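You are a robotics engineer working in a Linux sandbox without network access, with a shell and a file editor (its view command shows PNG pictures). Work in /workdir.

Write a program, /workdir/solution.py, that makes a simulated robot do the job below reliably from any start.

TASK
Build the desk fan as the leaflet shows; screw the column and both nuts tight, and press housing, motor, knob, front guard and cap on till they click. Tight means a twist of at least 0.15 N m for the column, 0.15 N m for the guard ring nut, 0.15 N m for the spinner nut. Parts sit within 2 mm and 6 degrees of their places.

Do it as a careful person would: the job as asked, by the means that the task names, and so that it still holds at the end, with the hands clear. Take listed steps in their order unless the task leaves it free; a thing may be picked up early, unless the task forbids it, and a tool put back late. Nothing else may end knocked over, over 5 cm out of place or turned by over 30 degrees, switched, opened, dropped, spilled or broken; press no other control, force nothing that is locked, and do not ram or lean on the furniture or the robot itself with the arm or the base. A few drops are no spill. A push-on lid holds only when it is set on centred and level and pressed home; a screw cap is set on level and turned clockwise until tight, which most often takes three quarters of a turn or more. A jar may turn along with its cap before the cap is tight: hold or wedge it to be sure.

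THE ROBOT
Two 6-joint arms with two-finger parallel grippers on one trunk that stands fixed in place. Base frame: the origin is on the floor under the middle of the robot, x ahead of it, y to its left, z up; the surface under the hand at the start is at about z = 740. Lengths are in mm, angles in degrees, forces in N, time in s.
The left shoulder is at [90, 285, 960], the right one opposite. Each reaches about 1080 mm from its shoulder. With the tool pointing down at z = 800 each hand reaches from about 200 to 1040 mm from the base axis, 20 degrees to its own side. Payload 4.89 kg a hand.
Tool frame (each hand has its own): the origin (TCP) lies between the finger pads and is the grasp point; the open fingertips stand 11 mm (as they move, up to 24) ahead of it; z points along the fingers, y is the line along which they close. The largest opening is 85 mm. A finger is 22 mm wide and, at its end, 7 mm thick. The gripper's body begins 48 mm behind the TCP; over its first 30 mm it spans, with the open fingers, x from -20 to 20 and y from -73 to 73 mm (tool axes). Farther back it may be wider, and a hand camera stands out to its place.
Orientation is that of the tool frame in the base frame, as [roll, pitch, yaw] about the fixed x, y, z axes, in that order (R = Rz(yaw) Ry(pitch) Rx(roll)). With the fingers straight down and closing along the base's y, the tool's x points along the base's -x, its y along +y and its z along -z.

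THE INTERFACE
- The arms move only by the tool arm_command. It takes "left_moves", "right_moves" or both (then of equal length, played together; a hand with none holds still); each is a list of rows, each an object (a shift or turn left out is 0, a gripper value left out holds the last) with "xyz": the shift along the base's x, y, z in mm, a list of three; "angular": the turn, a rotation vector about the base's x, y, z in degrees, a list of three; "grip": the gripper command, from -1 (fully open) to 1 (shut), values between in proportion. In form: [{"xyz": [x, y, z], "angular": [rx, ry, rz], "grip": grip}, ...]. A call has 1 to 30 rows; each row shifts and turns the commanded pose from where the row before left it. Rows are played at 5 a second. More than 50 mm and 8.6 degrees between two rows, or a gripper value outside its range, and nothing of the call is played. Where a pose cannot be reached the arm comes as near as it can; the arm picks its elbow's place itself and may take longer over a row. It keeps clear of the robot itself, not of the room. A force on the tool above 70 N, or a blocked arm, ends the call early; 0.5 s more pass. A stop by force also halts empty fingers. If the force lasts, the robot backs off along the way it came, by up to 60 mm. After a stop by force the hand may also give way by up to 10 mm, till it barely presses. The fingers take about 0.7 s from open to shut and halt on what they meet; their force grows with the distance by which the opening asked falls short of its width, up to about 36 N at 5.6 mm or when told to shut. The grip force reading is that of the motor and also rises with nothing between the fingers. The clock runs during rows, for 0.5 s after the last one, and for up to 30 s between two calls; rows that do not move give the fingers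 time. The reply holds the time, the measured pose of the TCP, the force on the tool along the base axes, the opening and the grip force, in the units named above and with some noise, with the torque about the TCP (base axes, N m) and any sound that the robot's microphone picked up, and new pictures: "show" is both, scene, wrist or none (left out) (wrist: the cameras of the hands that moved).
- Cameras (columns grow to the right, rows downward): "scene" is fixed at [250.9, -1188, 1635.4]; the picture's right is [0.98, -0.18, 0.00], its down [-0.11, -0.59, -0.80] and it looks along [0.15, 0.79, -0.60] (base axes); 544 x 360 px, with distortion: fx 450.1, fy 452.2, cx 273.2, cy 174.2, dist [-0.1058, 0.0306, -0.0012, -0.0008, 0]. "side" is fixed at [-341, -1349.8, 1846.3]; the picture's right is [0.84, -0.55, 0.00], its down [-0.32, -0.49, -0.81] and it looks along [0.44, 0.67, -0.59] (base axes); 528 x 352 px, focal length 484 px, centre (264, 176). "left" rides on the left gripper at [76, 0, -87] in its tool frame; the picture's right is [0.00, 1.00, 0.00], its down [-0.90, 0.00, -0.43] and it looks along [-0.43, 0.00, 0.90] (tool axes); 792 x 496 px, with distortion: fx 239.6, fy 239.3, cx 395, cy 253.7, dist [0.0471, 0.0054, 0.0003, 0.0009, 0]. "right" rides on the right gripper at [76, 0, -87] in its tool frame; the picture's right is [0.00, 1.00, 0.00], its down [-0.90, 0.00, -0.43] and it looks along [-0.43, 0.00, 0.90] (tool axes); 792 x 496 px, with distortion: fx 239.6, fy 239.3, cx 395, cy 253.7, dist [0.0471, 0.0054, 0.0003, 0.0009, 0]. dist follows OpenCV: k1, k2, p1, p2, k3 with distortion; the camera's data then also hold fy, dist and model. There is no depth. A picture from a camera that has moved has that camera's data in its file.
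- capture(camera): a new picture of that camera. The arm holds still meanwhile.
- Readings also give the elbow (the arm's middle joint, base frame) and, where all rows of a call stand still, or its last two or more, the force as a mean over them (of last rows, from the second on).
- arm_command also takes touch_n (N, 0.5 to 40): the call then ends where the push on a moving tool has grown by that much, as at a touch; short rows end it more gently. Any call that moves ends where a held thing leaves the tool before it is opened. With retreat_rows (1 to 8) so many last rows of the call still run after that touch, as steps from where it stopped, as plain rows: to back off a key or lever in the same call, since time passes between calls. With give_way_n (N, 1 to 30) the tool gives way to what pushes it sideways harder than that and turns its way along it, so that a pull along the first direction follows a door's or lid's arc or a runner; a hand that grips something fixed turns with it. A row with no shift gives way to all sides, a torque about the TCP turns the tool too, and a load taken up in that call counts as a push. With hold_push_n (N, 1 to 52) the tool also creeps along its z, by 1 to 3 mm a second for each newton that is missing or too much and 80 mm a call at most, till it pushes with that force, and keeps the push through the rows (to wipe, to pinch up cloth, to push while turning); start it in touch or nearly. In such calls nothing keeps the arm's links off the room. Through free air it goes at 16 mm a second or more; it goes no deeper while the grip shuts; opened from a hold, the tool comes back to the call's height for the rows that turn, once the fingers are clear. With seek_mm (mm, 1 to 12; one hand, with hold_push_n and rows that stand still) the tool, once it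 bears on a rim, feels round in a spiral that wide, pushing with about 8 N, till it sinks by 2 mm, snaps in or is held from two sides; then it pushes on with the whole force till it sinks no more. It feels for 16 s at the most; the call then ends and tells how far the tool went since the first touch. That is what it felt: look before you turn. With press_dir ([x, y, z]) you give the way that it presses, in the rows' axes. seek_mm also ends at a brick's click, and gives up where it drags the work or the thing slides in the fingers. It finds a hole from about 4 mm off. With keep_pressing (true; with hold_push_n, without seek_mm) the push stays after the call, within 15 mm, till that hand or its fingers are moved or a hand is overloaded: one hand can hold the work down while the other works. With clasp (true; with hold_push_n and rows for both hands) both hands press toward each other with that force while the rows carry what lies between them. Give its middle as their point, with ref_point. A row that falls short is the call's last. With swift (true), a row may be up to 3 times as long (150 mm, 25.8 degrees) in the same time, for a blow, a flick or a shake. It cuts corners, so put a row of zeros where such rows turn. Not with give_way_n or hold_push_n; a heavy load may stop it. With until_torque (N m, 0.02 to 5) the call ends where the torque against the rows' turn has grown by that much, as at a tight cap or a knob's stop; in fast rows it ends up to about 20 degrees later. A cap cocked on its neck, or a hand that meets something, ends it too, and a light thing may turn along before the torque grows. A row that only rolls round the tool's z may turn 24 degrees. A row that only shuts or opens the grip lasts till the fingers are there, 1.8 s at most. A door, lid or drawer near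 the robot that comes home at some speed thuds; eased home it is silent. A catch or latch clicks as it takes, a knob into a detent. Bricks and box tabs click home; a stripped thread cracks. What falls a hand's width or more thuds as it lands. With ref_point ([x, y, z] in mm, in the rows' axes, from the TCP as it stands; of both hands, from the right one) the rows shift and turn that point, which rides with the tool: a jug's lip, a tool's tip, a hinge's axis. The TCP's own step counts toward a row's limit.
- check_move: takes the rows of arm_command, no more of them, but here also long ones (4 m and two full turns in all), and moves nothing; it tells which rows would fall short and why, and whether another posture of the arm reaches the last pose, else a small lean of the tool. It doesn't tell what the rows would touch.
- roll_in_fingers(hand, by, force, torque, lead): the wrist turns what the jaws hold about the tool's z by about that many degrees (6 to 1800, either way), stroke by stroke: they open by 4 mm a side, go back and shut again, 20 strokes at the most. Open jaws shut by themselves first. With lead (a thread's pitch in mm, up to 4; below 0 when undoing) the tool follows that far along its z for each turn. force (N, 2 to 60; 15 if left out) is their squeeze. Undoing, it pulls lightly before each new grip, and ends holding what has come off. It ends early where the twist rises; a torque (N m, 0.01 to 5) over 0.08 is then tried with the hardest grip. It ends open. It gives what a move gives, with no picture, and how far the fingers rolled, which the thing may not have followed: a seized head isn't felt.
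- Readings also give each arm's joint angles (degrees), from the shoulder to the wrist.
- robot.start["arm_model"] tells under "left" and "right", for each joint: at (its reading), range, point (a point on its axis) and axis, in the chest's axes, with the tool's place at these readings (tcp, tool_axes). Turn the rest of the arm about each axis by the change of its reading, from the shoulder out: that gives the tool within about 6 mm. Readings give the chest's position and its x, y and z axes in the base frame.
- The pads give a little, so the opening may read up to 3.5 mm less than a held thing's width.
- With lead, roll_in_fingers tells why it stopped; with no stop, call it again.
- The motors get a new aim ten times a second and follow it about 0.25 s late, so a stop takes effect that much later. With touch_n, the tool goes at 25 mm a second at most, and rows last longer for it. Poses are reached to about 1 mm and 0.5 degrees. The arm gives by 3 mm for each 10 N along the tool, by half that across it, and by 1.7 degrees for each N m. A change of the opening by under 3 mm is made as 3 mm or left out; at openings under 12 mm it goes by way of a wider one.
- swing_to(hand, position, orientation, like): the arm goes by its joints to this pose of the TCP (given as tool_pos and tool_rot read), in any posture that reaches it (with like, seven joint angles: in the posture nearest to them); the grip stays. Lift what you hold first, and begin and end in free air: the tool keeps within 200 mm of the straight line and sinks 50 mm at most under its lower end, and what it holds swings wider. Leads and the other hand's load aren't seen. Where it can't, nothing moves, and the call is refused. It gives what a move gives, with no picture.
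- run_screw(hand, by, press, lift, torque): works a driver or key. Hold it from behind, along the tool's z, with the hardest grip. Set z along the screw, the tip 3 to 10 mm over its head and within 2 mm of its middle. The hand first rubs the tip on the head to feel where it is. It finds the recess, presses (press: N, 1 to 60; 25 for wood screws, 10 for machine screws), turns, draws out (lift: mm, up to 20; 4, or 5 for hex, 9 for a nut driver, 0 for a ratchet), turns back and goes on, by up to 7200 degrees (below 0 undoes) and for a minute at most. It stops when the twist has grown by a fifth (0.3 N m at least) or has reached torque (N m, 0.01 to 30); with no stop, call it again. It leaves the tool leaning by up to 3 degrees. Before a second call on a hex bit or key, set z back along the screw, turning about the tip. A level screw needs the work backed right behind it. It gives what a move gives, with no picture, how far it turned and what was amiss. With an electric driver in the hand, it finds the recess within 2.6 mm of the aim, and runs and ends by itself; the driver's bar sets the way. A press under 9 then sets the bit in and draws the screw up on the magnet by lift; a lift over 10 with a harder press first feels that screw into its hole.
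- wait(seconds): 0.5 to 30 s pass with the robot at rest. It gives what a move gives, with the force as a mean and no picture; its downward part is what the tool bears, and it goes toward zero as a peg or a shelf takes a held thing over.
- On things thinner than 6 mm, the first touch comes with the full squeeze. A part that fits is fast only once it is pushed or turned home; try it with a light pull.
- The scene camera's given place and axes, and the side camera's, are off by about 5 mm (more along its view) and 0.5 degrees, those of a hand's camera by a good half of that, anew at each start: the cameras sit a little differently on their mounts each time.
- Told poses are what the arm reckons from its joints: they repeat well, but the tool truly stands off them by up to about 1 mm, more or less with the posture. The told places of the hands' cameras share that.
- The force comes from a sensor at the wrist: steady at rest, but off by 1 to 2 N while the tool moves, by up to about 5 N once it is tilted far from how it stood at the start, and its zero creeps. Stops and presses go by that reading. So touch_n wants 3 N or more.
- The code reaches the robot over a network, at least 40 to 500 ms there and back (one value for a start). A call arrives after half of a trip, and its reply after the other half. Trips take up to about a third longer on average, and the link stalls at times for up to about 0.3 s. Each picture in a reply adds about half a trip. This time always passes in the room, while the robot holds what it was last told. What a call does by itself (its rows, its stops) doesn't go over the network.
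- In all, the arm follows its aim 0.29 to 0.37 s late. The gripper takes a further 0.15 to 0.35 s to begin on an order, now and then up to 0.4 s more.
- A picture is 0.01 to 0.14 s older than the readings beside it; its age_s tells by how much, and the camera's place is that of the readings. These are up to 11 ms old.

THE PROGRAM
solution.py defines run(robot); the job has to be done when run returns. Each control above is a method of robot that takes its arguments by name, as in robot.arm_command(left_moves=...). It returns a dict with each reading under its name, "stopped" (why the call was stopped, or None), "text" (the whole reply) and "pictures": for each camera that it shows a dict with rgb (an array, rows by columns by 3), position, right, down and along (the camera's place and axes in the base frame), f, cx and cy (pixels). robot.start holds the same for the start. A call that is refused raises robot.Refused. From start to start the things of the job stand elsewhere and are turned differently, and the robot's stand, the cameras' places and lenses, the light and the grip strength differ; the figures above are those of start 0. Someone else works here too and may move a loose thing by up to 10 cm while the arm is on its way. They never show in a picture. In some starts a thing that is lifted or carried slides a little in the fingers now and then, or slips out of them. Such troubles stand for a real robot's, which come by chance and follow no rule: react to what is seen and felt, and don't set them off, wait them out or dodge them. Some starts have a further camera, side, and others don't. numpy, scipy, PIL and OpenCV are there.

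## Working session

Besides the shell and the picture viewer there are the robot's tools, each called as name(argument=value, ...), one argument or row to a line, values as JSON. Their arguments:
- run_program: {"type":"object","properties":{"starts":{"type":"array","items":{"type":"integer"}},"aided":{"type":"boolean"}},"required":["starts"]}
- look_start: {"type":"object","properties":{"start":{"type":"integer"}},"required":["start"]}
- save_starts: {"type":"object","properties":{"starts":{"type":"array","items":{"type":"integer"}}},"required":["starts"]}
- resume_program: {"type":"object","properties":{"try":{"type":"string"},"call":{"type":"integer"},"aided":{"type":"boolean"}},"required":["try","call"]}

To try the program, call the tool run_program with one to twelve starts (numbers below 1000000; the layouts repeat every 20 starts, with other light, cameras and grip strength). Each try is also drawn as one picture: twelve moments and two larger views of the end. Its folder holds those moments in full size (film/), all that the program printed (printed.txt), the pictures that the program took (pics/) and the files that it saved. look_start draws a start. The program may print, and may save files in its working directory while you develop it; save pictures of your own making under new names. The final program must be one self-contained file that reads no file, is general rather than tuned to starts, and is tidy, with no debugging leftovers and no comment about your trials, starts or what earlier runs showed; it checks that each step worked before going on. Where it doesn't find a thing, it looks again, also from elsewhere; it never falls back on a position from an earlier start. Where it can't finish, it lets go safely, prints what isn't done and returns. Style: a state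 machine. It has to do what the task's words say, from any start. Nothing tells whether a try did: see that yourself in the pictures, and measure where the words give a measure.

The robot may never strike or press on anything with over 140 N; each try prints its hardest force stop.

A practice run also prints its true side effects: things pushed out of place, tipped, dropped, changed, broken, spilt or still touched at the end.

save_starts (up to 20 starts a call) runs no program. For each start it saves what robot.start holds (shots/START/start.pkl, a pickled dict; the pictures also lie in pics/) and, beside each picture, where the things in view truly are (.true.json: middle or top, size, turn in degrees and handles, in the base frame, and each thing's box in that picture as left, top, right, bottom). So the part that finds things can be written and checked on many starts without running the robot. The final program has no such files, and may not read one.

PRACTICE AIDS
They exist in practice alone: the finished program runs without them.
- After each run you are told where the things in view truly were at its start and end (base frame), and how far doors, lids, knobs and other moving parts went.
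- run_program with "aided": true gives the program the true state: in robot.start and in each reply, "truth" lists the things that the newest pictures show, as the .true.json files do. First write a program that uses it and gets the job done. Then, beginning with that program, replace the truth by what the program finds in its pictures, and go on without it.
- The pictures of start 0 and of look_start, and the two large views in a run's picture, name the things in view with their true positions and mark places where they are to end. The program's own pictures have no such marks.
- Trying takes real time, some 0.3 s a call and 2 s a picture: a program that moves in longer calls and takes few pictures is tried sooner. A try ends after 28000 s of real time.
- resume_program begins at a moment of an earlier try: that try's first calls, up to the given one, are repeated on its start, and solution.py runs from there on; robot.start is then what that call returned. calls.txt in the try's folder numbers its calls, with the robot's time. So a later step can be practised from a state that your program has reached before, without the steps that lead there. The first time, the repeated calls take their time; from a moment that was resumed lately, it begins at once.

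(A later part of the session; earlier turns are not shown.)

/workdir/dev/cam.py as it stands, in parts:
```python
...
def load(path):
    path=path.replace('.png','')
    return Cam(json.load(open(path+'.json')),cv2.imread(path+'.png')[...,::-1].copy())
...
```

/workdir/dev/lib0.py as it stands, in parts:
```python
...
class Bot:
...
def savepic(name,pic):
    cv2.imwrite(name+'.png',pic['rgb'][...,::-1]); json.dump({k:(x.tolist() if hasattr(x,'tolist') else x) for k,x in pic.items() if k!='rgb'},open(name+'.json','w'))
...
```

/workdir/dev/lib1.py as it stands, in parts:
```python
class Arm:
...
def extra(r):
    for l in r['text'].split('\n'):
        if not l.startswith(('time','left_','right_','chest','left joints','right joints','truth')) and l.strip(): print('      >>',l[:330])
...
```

resume_program(
  try="016_start12",
  call=556,
  aided=true,
)

```text
start 12: the program ran to its end; ended at 960 s after 67 calls; force stops 0; side effects: df spinner is still touched; picture: runs/017_start12/film.png
truly, at the start (base frame, mm): desk fan base middle [598.0, 48.0, 769.0], turned -3.0 degrees; ballast weight middle [570.0, 209.0, 751.0], turned 95.0 degrees; ballast weight middle [517.0, 308.0, 751.0], turned -73.0 degrees; battery pack middle [621.0, 343.0, 751.0], turned -75.0 degrees; speed switch middle [494.0, 79.0, 759.0], turned 150.0 degrees; base cover middle [762.0, 143.0, 755.0], turned -168.0 degrees; rear guard middle [758.0, 357.0, 760.0], turned -103.0 degrees; propeller middle [702.0, -192.0, 752.0], turned 138.0 degrees; column middle [513.0, 376.0, 773.0], turned -111.0 degrees; speed knob middle [693.0, -1.0, 747.0], turned -102.0 degrees; motor housing middle [538.0, -150.0, 770.0], turned 95.0 degrees; desk fan motor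 middle [534.0, -255.0, 778.0], turned -109.0 degrees; guard ring nut middle [540.0, -337.0, 746.0], turned -74.0 degrees; spinner nut middle [459.0, -270.0, 749.0], turned -99.0 degrees; front guard middle [761.0, -381.0, 767.0], turned -107.0 degrees; hub cap middle [786.0, -62.0, 747.0], turned 60.0 degrees
truly, at the end (base frame, mm): desk fan base middle [597.0, 52.0, 769.0], turned -158.0 degrees; ballast weight middle [560.0, 358.0, 751.0], turned -75.0 degrees; base cover middle [596.0, 52.0, 769.0], turned -158.0 degrees; rear guard middle [597.0, 52.0, 904.0], turned -149.0 degrees; propeller middle [595.0, 53.0, 924.0], turned 86.0 degrees; column middle [597.0, 52.0, 817.0], turned 68.0 degrees; speed knob middle [583.0, 85.0, 782.0], turned 103.0 degrees; motor housing middle [597.0, 52.0, 869.0], turned 48.0 degrees; desk fan motor middle [597.0, 52.0, 910.0], turned -154.0 degrees; guard ring nut middle [597.0, 52.0, 893.0], turned -154.0 degrees; spinner nut middle [597.0, 52.0, 945.0], turned 102.0 degrees; front guard middle [761.0, -381.0, 767.0], turned -107.0 degrees; hub cap middle [786.0, -62.0, 747.0], turned 60.0 degrees; desk fan leaflet middle [950.0, -37.0, 873.0], turned -90.0 degrees
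one
   yaws [('er nut', 131.0, 936.0), (' motor', -117.0, 872.0), ('n base', -121.0, 740.0)]
push 8 speed 5 -67.5 967.0 [-1.0, -1.4, 7.1] 0.32 25.5 None
   yaws [('er nut', 128.0, 936.0), (' motor', -119.0, 872.0), ('n base', -123.0, 740.0)]
push 8 speed 5 -52.7 966.4 [0.8, -1.2, 6.8] 0.26 25.8 None
   yaws [('er nut', 126.0, 936.0), (' motor', -119.0, 872.0), ('n base', -123.0, 740.0)]
push 8 speed 10 -32.6 965.3 [0.5, -1.0, 7.0] 0.19 25.5 None
   yaws [('er nut', 126.0, 936.0), (' motor', -120.0, 872.0), ('n base', -123.0, 740.0)]
push 5 speed 5 -17.8 965.0 [-0.3, -1.3, 5.5] 0.3 25.5 None
   yaws [('er nut', 119.0, 936.0), (' motor', -125.0, 872.0), ('n base', -129.0, 740.0)]
push 5 speed 10 2.4 964.9 [-0.6, 0.1, 3.9] 0.31 25.5 None
   yaws [('er nut', 101.0, 936.0), (' motor', -143.0, 872.0), ('n base', -147.0, 740.0)]
push 3 speed 5 17.4 964.8 [-0.7, -1.5, 4.0] 0.27 25.5 None
   yaws [('er nut', 88.0, 936.0), (' motor', -155.0, 872.0), ('n base', -158.0, 740.0)]
regrip 17.9 968.8 [-0.1, -0.8, 0.9] 0.02 25.5 None
   yaws [('er nut', 88.0, 936.0), (' motor', -155.0, 872.0), ('n base', -159.0, 740.0)]
undo 17.0 968.7 [-1.5, -1.7, 10.2] -0.09 25.5 None
   yaws [('er nut', 88.0, 936.0), (' motor', -155.0, 872.0), ('n base', -159.0, 740.0)]
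undo 16.0 968.7 [-1.6, -1.5, 10.7] -0.1 25.5 None
   yaws [('er nut', 89.0, 936.0), (' motor', -155.0, 872.0), ('n base', -159.0, 740.0)]
undo 15.0 968.6 [-1.6, -1.5, 8.6] -0.08 25.5 None
   yaws [('er nut', 90.0, 936.0), (' motor', -155.0, 872.0), ('n base', -159.0, 740.0)]
undo 13.9 968.6 [-1.7, 0.0, 11.0] -0.07 25.5 None
   yaws [('er nut', 91.0, 936.0), (' motor', -155.0, 872.0), ('n base', -159.0, 740.0)]
undo 13.0 968.6 [-1.3, -1.5, 11.1] -0.08 25.5 None
   yaws [('er nut', 92.0, 936.0), (' motor', -155.0, 872.0), ('n base', -159.0, 740.0)]
undo 9.0 968.3 [-1.1, -1.7, 8.7] -0.02 25.2 None
   yaws [('er nut', 93.0, 936.0), (' motor', -155.0, 872.0), ('n base', -159.0, 740.0)]
undo 4.9 968.0 [-1.8, 0.4, 11.0] -0.09 24.8 None
   yaws [('er nut', 95.0, 936.0), (' motor', -155.0, 872.0), ('n base', -159.0, 740.0)]
undo 1.1 967.8 [-1.7, -0.8, 10.6] -0.1 24.8 None
   yaws [('er nut', 97.0, 936.0), (' motor', -155.0, 872.0), ('n base', -158.0, 740.0)]
undo -2.6 967.6 [-1.9, -1.0, 10.5] -0.15 24.8 None
   yaws [('er nut', 99.0, 936.0), (' motor', -154.0, 872.0), ('n base', -158.0, 740.0)]
undo -6.6 967.5 [-1.8, 0.3, 8.8] -0.17 24.8 None
   yaws [('er nut', 102.0, 936.0), (' motor', -154.0, 872.0), ('n base', -158.0, 740.0)]
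```

```bash
cd /workdir; cat runs/017_start12/printed.txt | cut -c1-150 | head -20
```

```text
grip -102.1 969.2 [-0.2, -0.9, 1.7] 0.04 25.8 None
   yaws [('er nut', 132.0, 936.0), (' motor', -117.0, 872.0), ('n base', -121.0, 740.0)]
push 8 speed 2 -92.8 968.5 [-1.6, -1.6, 9.0] 0.19 25.5 None
   yaws [('er nut', 131.0, 936.0), (' motor', -117.0, 872.0), ('n base', -121.0, 740.0)]
push 8 speed 2 -82.2 967.6 [-1.4, -1.8, 7.1] 0.13 25.2 None
   yaws [('er nut', 131.0, 936.0), (' motor', -117.0, 872.0), ('n base', -121.0, 740.0)]
push 8 speed 5 -67.5 967.0 [-1.0, -1.4, 7.1] 0.32 25.5 None
   yaws [('er nut', 128.0, 936.0), (' motor', -119.0, 872.0), ('n base', -123.0, 740.0)]
push 8 speed 5 -52.7 966.4 [0.8, -1.2, 6.8] 0.26 25.8 None
   yaws [('er nut', 126.0, 936.0), (' motor', -119.0, 872.0), ('n base', -123.0, 740.0)]
push 8 speed 10 -32.6 965.3 [0.5, -1.0, 7.0] 0.19 25.5 None
   yaws [('er nut', 126.0, 936.0), (' motor', -120.0, 872.0), ('n base', -123.0, 740.0)]
push 5 speed 5 -17.8 965.0 [-0.3, -1.3, 5.5] 0.3 25.5 None
   yaws [('er nut', 119.0, 936.0), (' motor', -125.0, 872.0), ('n base', -129.0, 740.0)]
push 5 speed 10 2.4 964.9 [-0.6, 0.1, 3.9] 0.31 25.5 None
   yaws [('er nut', 101.0, 936.0), (' motor', -143.0, 872.0), ('n base', -147.0, 740.0)]
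push 3 speed 5 17.4 964.8 [-0.7, -1.5, 4.0] 0.27 25.5 None
   yaws [('er nut', 88.0, 936.0), (' motor', -155.0, 872.0), ('n base', -158.0, 740.0)]
regrip 17.9 968.8 [-0.1, -0.8, 0.9] 0.02 25.5 None
   yaws [('er nut', 88.0, 936.0), (' motor', -155.0, 872.0), ('n base', -159.0, 740.0)]
```

```bash
cd /workdir; cat > dev/lay.py <<'E'
import json,glob,numpy as np
def layout(k):
    T=[]
    for f in sorted(glob.glob(f'/workdir/shots/{k}/pics/*.true.json')):
        for t in json.load(open(f))['things']:
            if not any(u['name']==t['name'] and np.linalg.norm(np.subtract(u['centre'],t['centre']))<3 for u in T): T.append(t)
    return T
PARTS=['desk fan base','ballast weight','battery pack','speed switch','base cover','rear guard','propeller','column','speed knob','motor housing','desk fan motor','guard ring nut','spinner nut','front guard','hub cap']
if __name__=='__main__':
  for k in range(20):
    T=layout(k); P=[t for t in T if t['name'] in PARTS]; b=[t for t in P if t['name']=='desk fan base'][0]; lf=[t for t in T if t['name']=='desk fan leaflet']
    d=lambda t,s:int(np.hypot(t['centre'][0]-60,t['centre'][1]-420*s))
    far=[(t['name'][-6:],int(t['centre'][0]),int(t['centre'][1]),min(d(t,1),d(t,-1))) for t in P if min(d(t,1),d(t,-1))>880 or min(d(t,1),d(t,-1))<300]
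    gaps=[]
    for i,a in enumerate(P):
        for c in P[i+1:]:
            r=lambda t:max(t['size'][:2])/2 if t['foot_top_z'][1]-740>30 or t['name'] not in('column','desk fan motor') else 36
            gaps.append(np.hypot(*(np.subtract(a['centre'],c['centre'])[:2]))-r(a)-r(c))
    print(k,len(P),'base',b['centre'][:2],'dL',d(b,1),'dR',d(b,-1),'leaf',lf and lf[0]['centre'][:2],'ymax',max(t['centre'][1] for t in P),'mingap',int(min(gaps)),far)
E
python3 dev/lay.py; python3 - <<'E'
import cv2,numpy as np
ims=[cv2.resize(cv2.imread(f'/workdir/shots/{k}/pics/000_right.png'),(396,248),interpolation=cv2.INTER_AREA) for k in range(20)]
cv2.imwrite('/workdir/pics/a.png',np.vstack([np.hstack(ims[i:i+4]) for i in range(0,20,4)]))
E
```

```text
0 16 base [450.0, -33.0] dL 597 dR 549 leaf [] ymax 384.0 mingap 18 [('weight', 302, 280, 279), ('column', 327, 384, 269), ('er nut', 303, -401, 243)]
1 16 base [701.0, 28.0] dL 751 dR 782 leaf [] ymax 384.0 mingap 15 [('switch', 901, 126, 890), ('d knob', 915, 58, 928), ('ub cap', 902, -31, 927)]
2 16 base [649.0, -10.0] dL 729 dR 717 leaf [] ymax 387.0 mingap 19 []
3 16 base [549.0, 34.0] dL 622 dR 667 leaf [] ymax 438.0 mingap 15 []
4 16 base [637.0, -18.0] dL 724 dR 703 leaf [] ymax 383.0 mingap 15 []
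5 16 base [584.0, 37.0] dL 649 dR 695 leaf [] ymax 364.0 mingap 23 []
6 16 base [718.0, -30.0] dL 797 dR 764 leaf [] ymax 344.0 mingap 23 [('d knob', 866, -12, 903)]
7 16 base [607.0, 19.0] dL 678 dR 701 leaf [] ymax 428.0 mingap 16 [('d knob', 872, 10, 909)]
8 16 base [745.0, 35.0] dL 785 dR 822 leaf [] ymax 399.0 mingap -2 [('ub cap', 870, -7, 909)]
9 16 base [580.0, 12.0] dL 660 dR 676 leaf [] ymax 371.0 mingap 12 [('d knob', 895, -16, 927), ('ub cap', 881, -73, 891)]
10 16 base [699.0, -8.0] dL 769 dR 760 leaf [] ymax 455.0 mingap 26 [('d knob', 850, 13, 888)]
11 16 base [745.0, -30.0] dL 819 dR 788 leaf [] ymax 360.0 mingap 28 [('weight', 927, 29, 951), ('d knob', 841, 3, 885), ('ub cap', 905, -60, 918)]
12 16 base [598.0, 48.0] dL 654 dR 713 leaf [] ymax 376.0 mingap 26 []
13 16 base [653.0, 106.0] dL 671 dR 792 leaf [] ymax 453.0 mingap 20 []
14 16 base [615.0, -38.0] dL 719 dR 673 leaf [] ymax 358.0 mingap 15 []
15 16 base [407.0, -36.0] dL 573 dR 517 leaf [] ymax 362.0 mingap 21 [('switch', 274, 362, 221), ('er nut', 309, -355, 257)]
16 16 base [539.0, 90.0] dL 581 dR 699 leaf [] ymax 484.0 mingap 21 []
17 16 base [675.0, -11.0] dL 750 dR 738 leaf [] ymax 362.0 mingap 20 [('ub cap', 861, -24, 893)]
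18 16 base [542.0, 57.0] dL 603 dR 678 leaf [] ymax 457.0 mingap 10 []
19 16 base [547.0, 24.0] dL 627 dR 659 leaf [] ymax 364.0 mingap 9 []
```

View /workdir/pics/a.png

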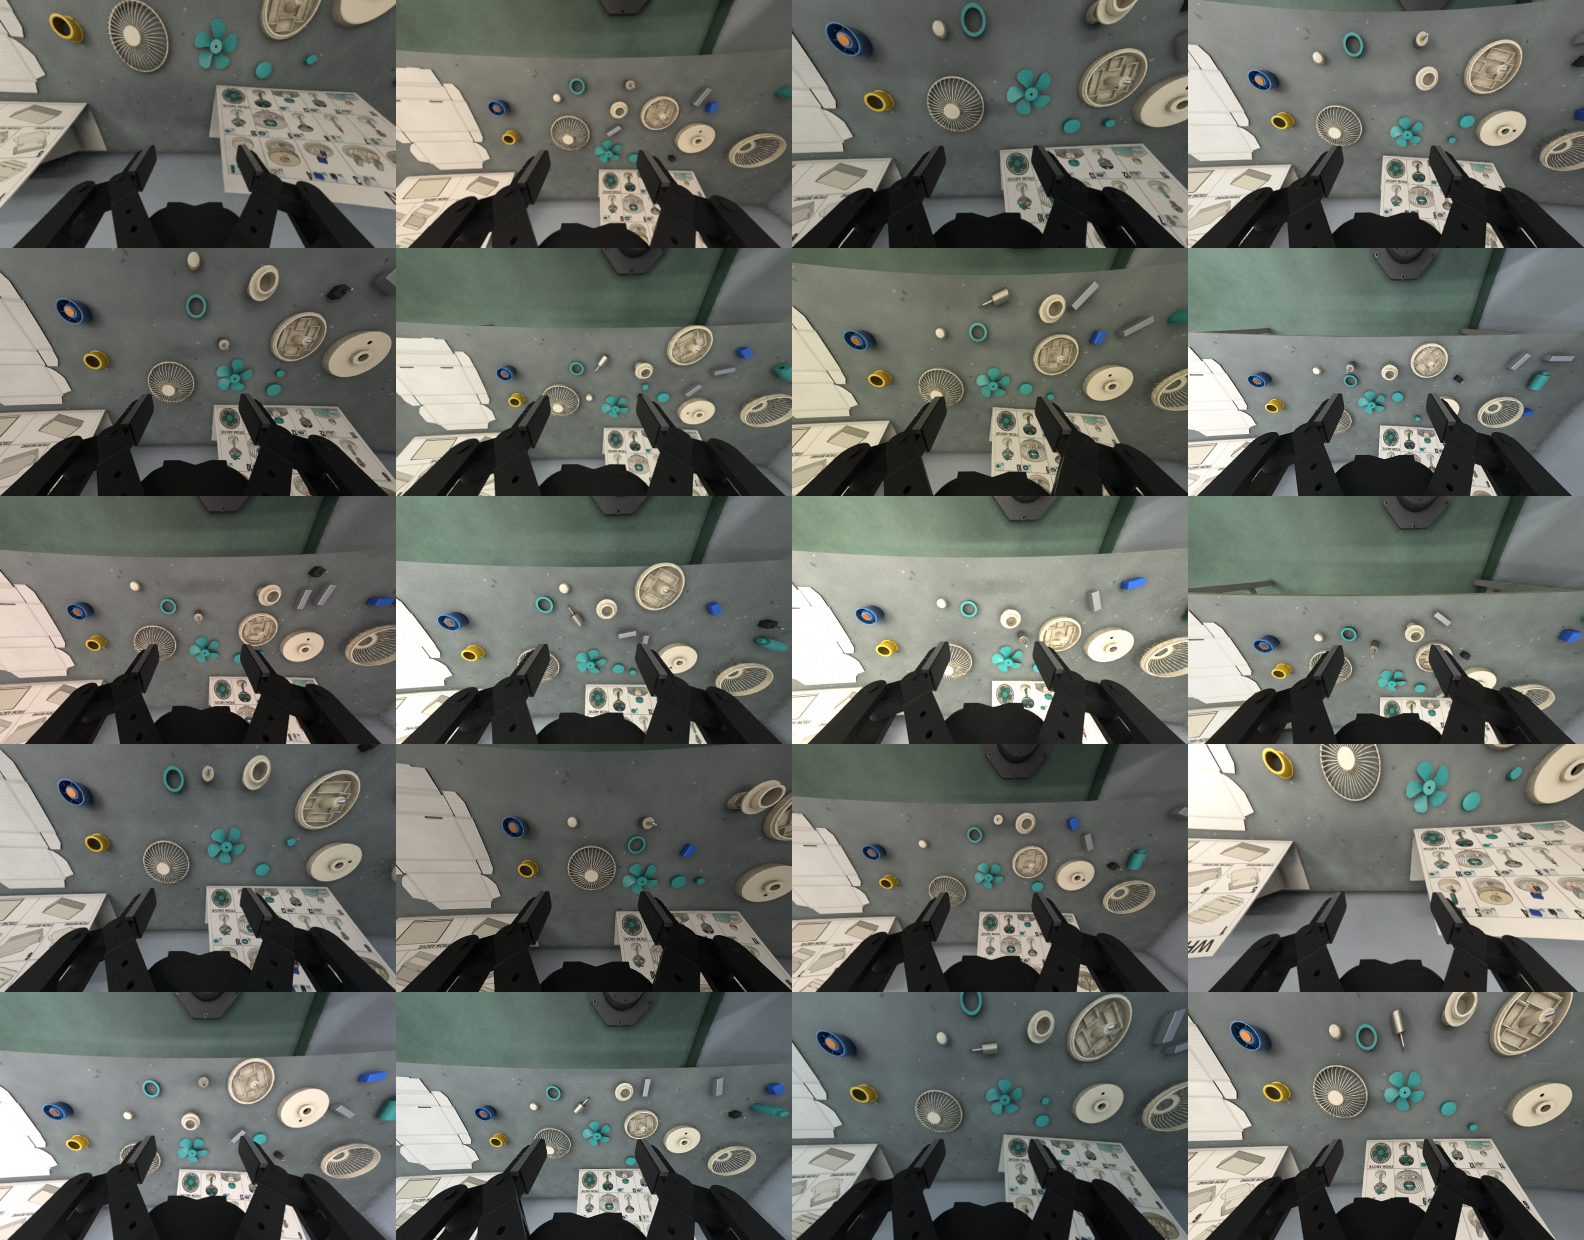

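```bash
mkdir -p /workdir/src && cd /workdir && cat > dev/s1.py <<'E'
def run(robot):
    b=Bot(robot); A={h:Arm(b,h) for h in ('left','right')}
    n=0
    def both(pl,pr):
        nonlocal n
        d={'left':np.array(pl,float)-A['left'].p,'right':np.array(pr,float)-A['right'].p}
        k=int(max(1,np.ceil(max(np.linalg.norm(v) for v in d.values())/45)))
        r=robot.arm_command(**{h+'_moves':[{'xyz':(d[h]/k).tolist()}]*k+[{}]*2 for h in d},show='wrist'); extra(r)
        for h in d: A[h].p=A[h].p+d[h]
        return r
    both([*A['left'].p[:2],1040],[*A['right'].p[:2],1040])
    for x,yl,yr in ((720,340,-110),(580,340,-110),(440,340,-110),(440,110,-340),(580,110,-340),(720,110,-340)):
        r=both([x,yl,1040],[x,yr,1040])
        for h in A: savepic(f'sv{n}_{h}',r['pictures'][h])
        n+=1
    lf=[t for t in r['truth'] if t['name']=='desk fan leaflet']
    json.dump(r['truth'],open('truth.json','w'))
    if lf and lf[0]['centre'][0]>900:
        for x,yl,yr in ((850,110,-340),(850,340,-110)):
            r=both([x,yl,1040],[x,yr,1040])
            for h in A: savepic(f'sv{n}_{h}',r['pictures'][h])
            n+=1
E
cat dev/lib0.py dev/lib1.py dev/s1.py > solution.py
```

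```text
(no output)
```

run_program(
  starts=[0,1,2,3,4,5,6,7,8,9],
  aided=true,
)

```text
start 0: the program ran to its end; ended at 14 s after 7 calls; force stops 0; side effects: none; picture: runs/018_start0/film.png
truly, at the start (base frame, mm): desk fan base middle [450.0, -33.0, 769.0], turned -89.0 degrees; ballast weight middle [339.0, -62.0, 751.0], turned 157.0 degrees; ballast weight middle [302.0, 280.0, 751.0], turned 162.0 degrees; battery pack middle [628.0, 326.0, 751.0], turned -106.0 degrees; speed switch middle [350.0, 250.0, 759.0], turned -135.0 degrees; base cover middle [432.0, 127.0, 755.0], turned 163.0 degrees; rear guard middle [502.0, 337.0, 760.0], turned -94.0 degrees; propeller middle [522.0, -201.0, 752.0], turned 94.0 degrees; column middle [327.0, 384.0, 754.0], turned 167.0 degrees; speed knob middle [560.0, 62.0, 747.0], turned -107.0 degrees; motor housing middle [370.0, -206.0, 770.0], turned -90.0 degrees; desk fan motor middle [281.0, -158.0, 754.0], turned 111.0 degrees; guard ring nut middle [343.0, -291.0, 746.0], turned -89.0 degrees; spinner nut middle [303.0, -401.0, 749.0], turned -116.0 degrees; front guard middle [510.0, -405.0, 767.0], turned -61.0 degrees; hub cap middle [582.0, -58.0, 747.0], turned -85.0 degrees
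truly, at the end (base frame, mm): desk fan base middle [450.0, -33.0, 769.0], turned -89.0 degrees; ballast weight middle [339.0, -62.0, 751.0], turned 157.0 degrees; ballast weight middle [302.0, 280.0, 751.0], turned 162.0 degrees; battery pack middle [628.0, 326.0, 751.0], turned -106.0 degrees; speed switch middle [350.0, 250.0, 759.0], turned -135.0 degrees; base cover middle [432.0, 127.0, 755.0], turned 163.0 degrees; rear guard middle [502.0, 337.0, 760.0], turned -94.0 degrees; propeller middle [522.0, -201.0, 752.0], turned 94.0 degrees; column middle [327.0, 384.0, 754.0], turned 167.0 degrees; speed knob middle [560.0, 62.0, 747.0], turned -107.0 degrees; motor housing middle [370.0, -206.0, 770.0], turned -90.0 degrees; desk fan motor middle [281.0, -158.0, 754.0], turned 111.0 degrees; guard ring nut middle [343.0, -291.0, 746.0], turned -89.0 degrees; spinner nut middle [303.0, -401.0, 749.0], turned -116.0 degrees; front guard middle [510.0, -405.0, 767.0], turned -61.0 degrees; hub cap middle [582.0, -58.0, 747.0], turned -85.0 degrees

start 1: the program ran to its end; ended at 14 s after 7 calls; force stops 0; side effects: none; picture: runs/018_start1/film.png
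truly, at the start (base frame, mm): desk fan base middle [701.0, 28.0, 769.0], turned -95.0 degrees; ballast weight middle [764.0, -129.0, 751.0], turned 37.0 degrees; ballast weight middle [642.0, 143.0, 751.0], turned 68.0 degrees; battery pack middle [678.0, 192.0, 751.0], turned 8.0 degrees; speed switch middle [901.0, 126.0, 759.0], turned -167.0 degrees; base cover middle [803.0, 183.0, 755.0], turned -94.0 degrees; rear guard middle [843.0, 384.0, 760.0], turned -101.0 degrees; propeller middle [870.0, -145.0, 752.0], turned 180.0 degrees; column middle [637.0, 376.0, 773.0], turned -112.0 degrees; speed knob middle [915.0, 58.0, 747.0], turned -88.0 degrees; motor housing middle [675.0, -122.0, 770.0], turned -69.0 degrees; desk fan motor middle [598.0, -94.0, 778.0], turned -62.0 degrees; guard ring nut middle [604.0, -258.0, 746.0], turned -97.0 degrees; spinner nut middle [641.0, -328.0, 749.0], turned -133.0 degrees; front guard middle [782.0, -297.0, 767.0], turned -87.0 degrees; hub cap middle [902.0, -31.0, 747.0], turned -93.0 degrees
truly, at the end (base frame, mm): desk fan base middle [701.0, 28.0, 769.0], turned -95.0 degrees; ballast weight middle [764.0, -129.0, 751.0], turned 37.0 degrees; ballast weight middle [642.0, 143.0, 751.0], turned 68.0 degrees; battery pack middle [678.0, 192.0, 751.0], turned 8.0 degrees; speed switch middle [901.0, 126.0, 759.0], turned -167.0 degrees; base cover middle [803.0, 183.0, 755.0], turned -94.0 degrees; rear guard middle [843.0, 384.0, 760.0], turned -101.0 degrees; propeller middle [870.0, -145.0, 752.0], turned 180.0 degrees; column middle [637.0, 376.0, 773.0], turned -112.0 degrees; speed knob middle [915.0, 58.0, 747.0], turned -88.0 degrees; motor housing middle [675.0, -122.0, 770.0], turned -69.0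 degrees; desk fan motor middle [598.0, -94.0, 778.0], turned -62.0 degrees; guard ring nut middle [604.0, -258.0, 746.0], turned -97.0 degrees; spinner nut middle [641.0, -328.0, 749.0], turned -133.0 degrees; front guard middle [782.0, -297.0, 767.0], turned -87.0 degrees; hub cap middle [902.0, -31.0, 747.0], turned -93.0 degrees

start 2: the program ran to its end; ended at 17 s after 7 calls; force stops 0; side effects: none; picture: runs/018_start2/film.png
truly, at the start (base frame, mm): desk fan base middle [649.0, -10.0, 769.0], turned -82.0 degrees; ballast weight middle [559.0, 289.0, 751.0], turned 79.0 degrees; ballast weight middle [590.0, 101.0, 751.0], turned 131.0 degrees; battery pack middle [666.0, 387.0, 751.0], turned -70.0 degrees; speed switch middle [525.0, 67.0, 759.0], turned 105.0 degrees; base cover middle [706.0, 144.0, 755.0], turned -89.0 degrees; rear guard middle [785.0, 332.0, 760.0], turned -95.0 degrees; propeller middle [672.0, -194.0, 752.0], turned 122.0 degrees; column middle [642.0, 300.0, 754.0], turned 143.0 degrees; speed knob middle [759.0, 33.0, 747.0], turned -86.0 degrees; motor housing middle [525.0, -88.0, 770.0], turned -67.0 degrees; desk fan motor middle [472.0, -223.0, 778.0], turned -60.0 degrees; guard ring nut middle [534.0, -328.0, 746.0], turned -101.0 degrees; spinner nut middle [547.0, -398.0, 749.0], turned -75.0 degrees; front guard middle [708.0, -386.0, 767.0], turned -113.0 degrees; hub cap middle [769.0, -61.0, 747.0], turned -86.0 degrees
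truly, at the end (base frame, mm): desk fan base middle [649.0, -10.0, 769.0], turned -82.0 degrees; ballast weight middle [559.0, 289.0, 751.0], turned 79.0 degrees; ballast weight middle [590.0, 101.0, 751.0], turned 131.0 degrees; battery pack middle [666.0, 387.0, 751.0], turned -70.0 degrees; speed switch middle [525.0, 67.0, 759.0], turned 105.0 degrees; base cover middle [706.0, 144.0, 755.0], turned -89.0 degrees; rear guard middle [785.0, 332.0, 760.0], turned -95.0 degrees; propeller middle [672.0, -194.0, 752.0], turned 122.0 degrees; column middle [642.0, 300.0, 754.0], turned 143.0 degrees; speed knob middle [759.0, 33.0, 747.0], turned -86.0 degrees; motor housing middle [525.0, -88.0, 770.0], turned -67.0 degrees; desk fan motor middle [472.0, -223.0, 778.0], turned -60.0 degrees; guard ring nut middle [534.0, -328.0, 746.0], turned -101.0 degrees; spinner nut middle [547.0, -398.0, 749.0], turned -75.0 degrees; front guard middle [708.0, -386.0, 767.0], turned -113.0 degrees; hub cap middle [769.0, -61.0, 747.0], turned -86.0 degrees

start 3: the program ran to its end; ended at 17 s after 7 calls; force stops 0; side effects: none; picture: runs/018_start3/film.png
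truly, at the start (base frame, mm): desk fan base middle [549.0, 34.0, 769.0], turned -14.0 degrees; ballast weight middle [491.0, 219.0, 751.0], turned -168.0 degrees; ballast weight middle [635.0, 438.0, 751.0], turned 157.0 degrees; battery pack middle [678.0, 324.0, 751.0], turned -150.0 degrees; speed switch middle [542.0, 235.0, 759.0], turned -21.0 degrees; base cover middle [724.0, 126.0, 755.0], turned 175.0 degrees; rear guard middle [795.0, 337.0, 760.0], turned -94.0 degrees; propeller middle [743.0, -171.0, 752.0], turned -31.0 degrees; column middle [495.0, 374.0, 754.0], turned 150.0 degrees; speed knob middle [768.0, -14.0, 747.0], turned -102.0 degrees; motor housing middle [566.0, -141.0, 770.0], turned -84.0 degrees; desk fan motor middle [482.0, -163.0, 778.0], turned -53.0 degrees; guard ring nut middle [489.0, -327.0, 746.0], turned -151.0 degrees; spinner nut middle [518.0, -421.0, 749.0], turned -117.0 degrees; front guard middle [718.0, -402.0, 767.0], turned -117.0 degrees; hub cap middle [699.0, 18.0, 747.0], turned -94.0 degrees
truly, at the end (base frame, mm): desk fan base middle [549.0, 34.0, 769.0], turned -14.0 degrees; ballast weight middle [491.0, 219.0, 751.0], turned -168.0 degrees; ballast weight middle [635.0, 438.0, 751.0], turned 157.0 degrees; battery pack middle [678.0, 324.0, 751.0], turned -150.0 degrees; speed switch middle [542.0, 235.0, 759.0], turned -21.0 degrees; base cover middle [724.0, 126.0, 755.0], turned 175.0 degrees; rear guard middle [795.0, 337.0, 760.0], turned -94.0 degrees; propeller middle [743.0, -171.0, 752.0], turned -31.0 degrees; column middle [495.0, 374.0, 754.0], turned 150.0 degrees; speed knob middle [768.0, -14.0, 747.0], turned -102.0 degrees; motor housing middle [566.0, -141.0, 770.0], turned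 -84.0 degrees; desk fan motor middle [482.0, -163.0, 778.0], turned -53.0 degrees; guard ring nut middle [489.0, -327.0, 746.0], turned -151.0 degrees; spinner nut middle [518.0, -421.0, 749.0], turned -117.0 degrees; front guard middle [718.0, -402.0, 767.0], turned -117.0 degrees; hub cap middle [699.0, 18.0, 747.0], turned -94.0 degrees

start 4: the program ran to its end; ended at 16 s after 7 calls; force stops 0; side effects: none; picture: runs/018_start4/film.png
truly, at the start (base frame, mm): desk fan base middle [637.0, -18.0, 769.0], turned -91.0 degrees; ballast weight middle [474.0, 297.0, 751.0], turned 77.0 degrees; ballast weight middle [530.0, 120.0, 751.0], turned 151.0 degrees; battery pack middle [604.0, 383.0, 751.0], turned 21.0 degrees; speed switch middle [539.0, 29.0, 759.0], turned 152.0 degrees; base cover middle [686.0, 142.0, 755.0], turned -98.0 degrees; rear guard middle [739.0, 364.0, 760.0], turned -71.0 degrees; propeller middle [750.0, -171.0, 752.0], turned 162.0 degrees; column middle [544.0, 350.0, 754.0], turned -96.0 degrees; speed knob middle [738.0, -31.0, 747.0], turned -96.0 degrees; motor housing middle [523.0, -150.0, 770.0], turned -142.0 degrees; desk fan motor middle [644.0, -216.0, 778.0], turned -111.0 degrees; guard ring nut middle [557.0, -288.0, 746.0], turned -74.0 degrees; spinner nut middle [476.0, -292.0, 749.0], turned -121.0 degrees; front guard middle [774.0, -370.0, 767.0], turned -147.0 degrees; hub cap middle [799.0, -33.0, 747.0], turned -80.0 degrees
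truly, at the end (base frame, mm): desk fan base middle [637.0, -18.0, 769.0], turned -91.0 degrees; ballast weight middle [474.0, 297.0, 751.0], turned 77.0 degrees; ballast weight middle [530.0, 120.0, 751.0], turned 151.0 degrees; battery pack middle [604.0, 383.0, 751.0], turned 21.0 degrees; speed switch middle [539.0, 29.0, 759.0], turned 152.0 degrees; base cover middle [686.0, 142.0, 755.0], turned -98.0 degrees; rear guard middle [739.0, 364.0, 760.0], turned -71.0 degrees; propeller middle [750.0, -171.0, 752.0], turned 162.0 degrees; column middle [544.0, 350.0, 754.0], turned -96.0 degrees; speed knob middle [738.0, -31.0, 747.0], turned -96.0 degrees; motor housing middle [523.0, -150.0, 770.0], turned -142.0 degrees; desk fan motor middle [644.0, -216.0, 778.0], turned -111.0 degrees; guard ring nut middle [557.0, -288.0, 746.0], turned -74.0 degrees; spinner nut middle [476.0, -292.0, 749.0], turned -121.0 degrees; front guard middle [774.0, -370.0, 767.0], turned -147.0 degrees; hub cap middle [799.0, -33.0, 747.0], turned -80.0 degrees

start 5: the program ran to its end; ended at 17 s after 7 calls; force stops 0; side effects: none; picture: runs/018_start5/film.png
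truly, at the start (base frame, mm): desk fan base middle [584.0, 37.0, 769.0], turned 31.0 degrees; ballast weight middle [746.0, 101.0, 751.0], turned -128.0 degrees; ballast weight middle [667.0, 170.0, 751.0], turned 15.0 degrees; battery pack middle [607.0, 205.0, 751.0], turned -136.0 degrees; speed switch middle [783.0, -79.0, 759.0], turned -25.0 degrees; base cover middle [853.0, 151.0, 755.0], turned 0.0 degrees; rear guard middle [822.0, 364.0, 760.0], turned -106.0 degrees; propeller middle [836.0, -181.0, 752.0], turned -160.0 degrees; column middle [677.0, 356.0, 754.0], turned 53.0 degrees; speed knob middle [734.0, -72.0, 747.0], turned -54.0 degrees; motor housing middle [655.0, -104.0, 770.0], turned -161.0 degrees; desk fan motor middle [644.0, -246.0, 754.0], turned -34.0 degrees; guard ring nut middle [659.0, -329.0, 746.0], turned -38.0 degrees; spinner nut middle [787.0, -287.0, 749.0], turned -80.0 degrees; front guard middle [804.0, -404.0, 767.0], turned -82.0 degrees; hub cap middle [786.0, 7.0, 747.0], turned -101.0 degrees
truly, at the end (base frame, mm): desk fan base middle [584.0, 37.0, 769.0], turned 31.0 degrees; ballast weight middle [746.0, 101.0, 751.0], turned -128.0 degrees; ballast weight middle [667.0, 170.0, 751.0], turned 15.0 degrees; battery pack middle [607.0, 205.0, 751.0], turned -136.0 degrees; speed switch middle [783.0, -79.0, 759.0], turned -25.0 degrees; base cover middle [853.0, 151.0, 755.0], turned 0.0 degrees; rear guard middle [822.0, 364.0, 760.0], turned -106.0 degrees; propeller middle [836.0, -181.0, 752.0], turned -160.0 degrees; column middle [677.0, 356.0, 754.0], turned 53.0 degrees; speed knob middle [734.0, -72.0, 747.0], turned -54.0 degrees; motor housing middle [655.0, -104.0, 770.0], turned -161.0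 degrees; desk fan motor middle [644.0, -246.0, 754.0], turned -34.0 degrees; guard ring nut middle [659.0, -329.0, 746.0], turned -38.0 degrees; spinner nut middle [787.0, -287.0, 749.0], turned -80.0 degrees; front guard middle [804.0, -404.0, 767.0], turned -82.0 degrees; hub cap middle [786.0, 7.0, 747.0], turned -101.0 degrees

start 6: the program ran to its end; ended at 15 s after 7 calls; force stops 0; side effects: none; picture: runs/018_start6/film.png
truly, at the start (base frame, mm): desk fan base middle [718.0, -30.0, 769.0], turned -86.0 degrees; ballast weight middle [573.0, -5.0, 751.0], turned 53.0 degrees; ballast weight middle [643.0, 144.0, 751.0], turned 36.0 degrees; battery pack middle [666.0, 69.0, 751.0], turned -4.0 degrees; speed switch middle [636.0, 301.0, 759.0], turned -144.0 degrees; base cover middle [813.0, 152.0, 755.0], turned -71.0 degrees; rear guard middle [818.0, 344.0, 760.0], turned -86.0 degrees; propeller middle [816.0, -213.0, 752.0], turned 98.0 degrees; column middle [626.0, 235.0, 773.0], turned -50.0 degrees; speed knob middle [866.0, -12.0, 747.0], turned -53.0 degrees; motor housing middle [598.0, -82.0, 770.0], turned -108.0 degrees; desk fan motor middle [576.0, -218.0, 754.0], turned -69.0 degrees; guard ring nut middle [650.0, -258.0, 746.0], turned -115.0 degrees; spinner nut middle [653.0, -362.0, 749.0], turned -68.0 degrees; front guard middle [834.0, -391.0, 767.0], turned -95.0 degrees; hub cap middle [836.0, -101.0, 747.0], turned -68.0 degrees
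truly, at the end (base frame, mm): desk fan base middle [718.0, -30.0, 769.0], turned -86.0 degrees; ballast weight middle [573.0, -5.0, 751.0], turned 53.0 degrees; ballast weight middle [643.0, 144.0, 751.0], turned 36.0 degrees; battery pack middle [666.0, 69.0, 751.0], turned -4.0 degrees; speed switch middle [636.0, 301.0, 759.0], turned -144.0 degrees; base cover middle [813.0, 152.0, 755.0], turned -71.0 degrees; rear guard middle [818.0, 344.0, 760.0], turned -86.0 degrees; propeller middle [816.0, -213.0, 752.0], turned 98.0 degrees; column middle [626.0, 235.0, 773.0], turned -50.0 degrees; speed knob middle [866.0, -12.0, 747.0], turned -53.0 degrees; motor housing middle [598.0, -82.0, 770.0], turned -108.0 degrees; desk fan motor middle [576.0, -218.0, 754.0], turned -69.0 degrees; guard ring nut middle [650.0, -258.0, 746.0], turned -115.0 degrees; spinner nut middle [653.0, -362.0, 749.0], turned -68.0 degrees; front guard middle [834.0, -391.0, 767.0], turned -95.0 degrees; hub cap middle [836.0, -101.0, 747.0], turned -68.0 degrees

start 7: the program ran to its end; ended at 15 s after 7 calls; force stops 0; side effects: none; picture: runs/018_start7/film.png
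truly, at the start (base frame, mm): desk fan base middle [607.0, 19.0, 769.0], turned -130.0 degrees; ballast weight middle [609.0, 305.0, 751.0], turned 65.0 degrees; ballast weight middle [599.0, 411.0, 751.0], turned 179.0 degrees; battery pack middle [824.0, 428.0, 751.0], turned 111.0 degrees; speed switch middle [675.0, 137.0, 759.0], turned 148.0 degrees; base cover middle [821.0, 109.0, 755.0], turned -90.0 degrees; rear guard middle [814.0, 311.0, 760.0], turned -90.0 degrees; propeller middle [789.0, -189.0, 752.0], turned -178.0 degrees; column middle [678.0, 398.0, 754.0], turned 177.0 degrees; speed knob middle [872.0, 10.0, 747.0], turned 2.0 degrees; motor housing middle [635.0, -117.0, 770.0], turned -102.0 degrees; desk fan motor middle [621.0, -249.0, 778.0], turned -115.0 degrees; guard ring nut middle [683.0, -263.0, 746.0], turned -90.0 degrees; spinner nut middle [642.0, -377.0, 749.0], turned 138.0 degrees; front guard middle [879.0, -358.0, 767.0], turned -71.0 degrees; hub cap middle [759.0, -82.0, 747.0], turned 38.0 degrees
truly, at the end (base frame, mm): desk fan base middle [607.0, 19.0, 769.0], turned -130.0 degrees; ballast weight middle [609.0, 305.0, 751.0], turned 65.0 degrees; ballast weight middle [599.0, 411.0, 751.0], turned 179.0 degrees; battery pack middle [824.0, 428.0, 751.0], turned 111.0 degrees; speed switch middle [675.0, 137.0, 759.0], turned 148.0 degrees; base cover middle [821.0, 109.0, 755.0], turned -90.0 degrees; rear guard middle [814.0, 311.0, 760.0], turned -90.0 degrees; propeller middle [789.0, -189.0, 752.0], turned -178.0 degrees; column middle [678.0, 398.0, 754.0], turned 177.0 degrees; speed knob middle [872.0, 10.0, 747.0], turned 2.0 degrees; motor housing middle [635.0, -117.0, 770.0], turned -102.0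 degrees; desk fan motor middle [621.0, -249.0, 778.0], turned -115.0 degrees; guard ring nut middle [683.0, -263.0, 746.0], turned -90.0 degrees; spinner nut middle [642.0, -377.0, 749.0], turned 138.0 degrees; front guard middle [879.0, -358.0, 767.0], turned -71.0 degrees; hub cap middle [759.0, -82.0, 747.0], turned 38.0 degrees

start 8: the program ran to its end; ended at 18 s after 7 calls; force stops 0; side effects: none; picture: runs/018_start8/film.png
truly, at the start (base frame, mm): desk fan base middle [745.0, 35.0, 769.0], turned -90.0 degrees; ballast weight middle [628.0, 190.0, 751.0], turned -100.0 degrees; ballast weight middle [640.0, 138.0, 751.0], turned -94.0 degrees; battery pack middle [651.0, 338.0, 751.0], turned 93.0 degrees; speed switch middle [567.0, 149.0, 759.0], turned -32.0 degrees; base cover middle [810.0, 196.0, 755.0], turned -97.0 degrees; rear guard middle [789.0, 388.0, 760.0], turned 177.0 degrees; propeller middle [832.0, -143.0, 752.0], turned 117.0 degrees; column middle [652.0, 399.0, 773.0], turned -91.0 degrees; speed knob middle [845.0, 64.0, 747.0], turned -97.0 degrees; motor housing middle [621.0, 26.0, 770.0], turned 116.0 degrees; desk fan motor middle [688.0, -166.0, 778.0], turned -90.0 degrees; guard ring nut middle [661.0, -261.0, 746.0], turned -66.0 degrees; spinner nut middle [600.0, -350.0, 749.0], turned -61.0 degrees; front guard middle [802.0, -322.0, 767.0], turned -78.0 degrees; hub cap middle [870.0, -7.0, 747.0], turned -142.0 degrees
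truly, at the end (base frame, mm): desk fan base middle [745.0, 35.0, 769.0], turned -90.0 degrees; ballast weight middle [628.0, 190.0, 751.0], turned -100.0 degrees; ballast weight middle [640.0, 138.0, 751.0], turned -94.0 degrees; battery pack middle [651.0, 338.0, 751.0], turned 93.0 degrees; speed switch middle [567.0, 149.0, 759.0], turned -32.0 degrees; base cover middle [810.0, 196.0, 755.0], turned -97.0 degrees; rear guard middle [789.0, 388.0, 760.0], turned 177.0 degrees; propeller middle [832.0, -143.0, 752.0], turned 117.0 degrees; column middle [652.0, 399.0, 773.0], turned -91.0 degrees; speed knob middle [845.0, 64.0, 747.0], turned -97.0 degrees; motor housing middle [621.0, 26.0, 770.0], turned 116.0 degrees; desk fan motor middle [688.0, -166.0, 778.0], turned -90.0 degrees; guard ring nut middle [661.0, -261.0, 746.0], turned -66.0 degrees; spinner nut middle [600.0, -350.0, 749.0], turned -61.0 degrees; front guard middle [802.0, -322.0, 767.0], turned -78.0 degrees; hub cap middle [870.0, -7.0, 747.0], turned -142.0 degrees

start 9: the program ran to its end; ended at 16 s after 7 calls; force stops 0; side effects: none; picture: runs/018_start9/film.png
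truly, at the start (base frame, mm): desk fan base middle [580.0, 12.0, 769.0], turned 155.0 degrees; ballast weight middle [722.0, -59.0, 751.0], turned 14.0 degrees; ballast weight middle [753.0, 2.0, 751.0], turned -90.0 degrees; battery pack middle [640.0, 176.0, 751.0], turned -145.0 degrees; speed switch middle [690.0, 336.0, 759.0], turned 14.0 degrees; base cover middle [828.0, 127.0, 755.0], turned 66.0 degrees; rear guard middle [895.0, 345.0, 760.0], turned -73.0 degrees; propeller middle [850.0, -177.0, 752.0], turned 10.0 degrees; column middle [755.0, 371.0, 754.0], turned -110.0 degrees; speed knob middle [895.0, -16.0, 747.0], turned -155.0 degrees; motor housing middle [628.0, -131.0, 770.0], turned -93.0 degrees; desk fan motor middle [654.0, -228.0, 754.0], turned -151.0 degrees; guard ring nut middle [625.0, -310.0, 746.0], turned -83.0 degrees; spinner nut middle [578.0, -248.0, 749.0], turned -44.0 degrees; front guard middle [861.0, -372.0, 767.0], turned -66.0 degrees; hub cap middle [881.0, -73.0, 747.0], turned 96.0 degrees
truly, at the end (base frame, mm): desk fan base middle [580.0, 12.0, 769.0], turned 155.0 degrees; ballast weight middle [722.0, -59.0, 751.0], turned 14.0 degrees; ballast weight middle [753.0, 2.0, 751.0], turned -90.0 degrees; battery pack middle [640.0, 176.0, 751.0], turned -145.0 degrees; speed switch middle [690.0, 336.0, 759.0], turned 14.0 degrees; base cover middle [828.0, 127.0, 755.0], turned 66.0 degrees; rear guard middle [895.0, 345.0, 760.0], turned -73.0 degrees; propeller middle [850.0, -177.0, 752.0], turned 10.0 degrees; column middle [755.0, 371.0, 754.0], turned -110.0 degrees; speed knob middle [895.0, -16.0, 747.0], turned -155.0 degrees; motor housing middle [628.0, -131.0, 770.0], turned -93.0 degrees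; desk fan motor middle [654.0, -228.0, 754.0], turned -151.0 degrees; guard ring nut middle [625.0, -310.0, 746.0], turned -83.0 degrees; spinner nut middle [578.0, -248.0, 749.0], turned -44.0 degrees; front guard middle [861.0, -372.0, 767.0], turned -66.0 degrees; hub cap middle [881.0, -73.0, 747.0], turned 96.0 degrees
```

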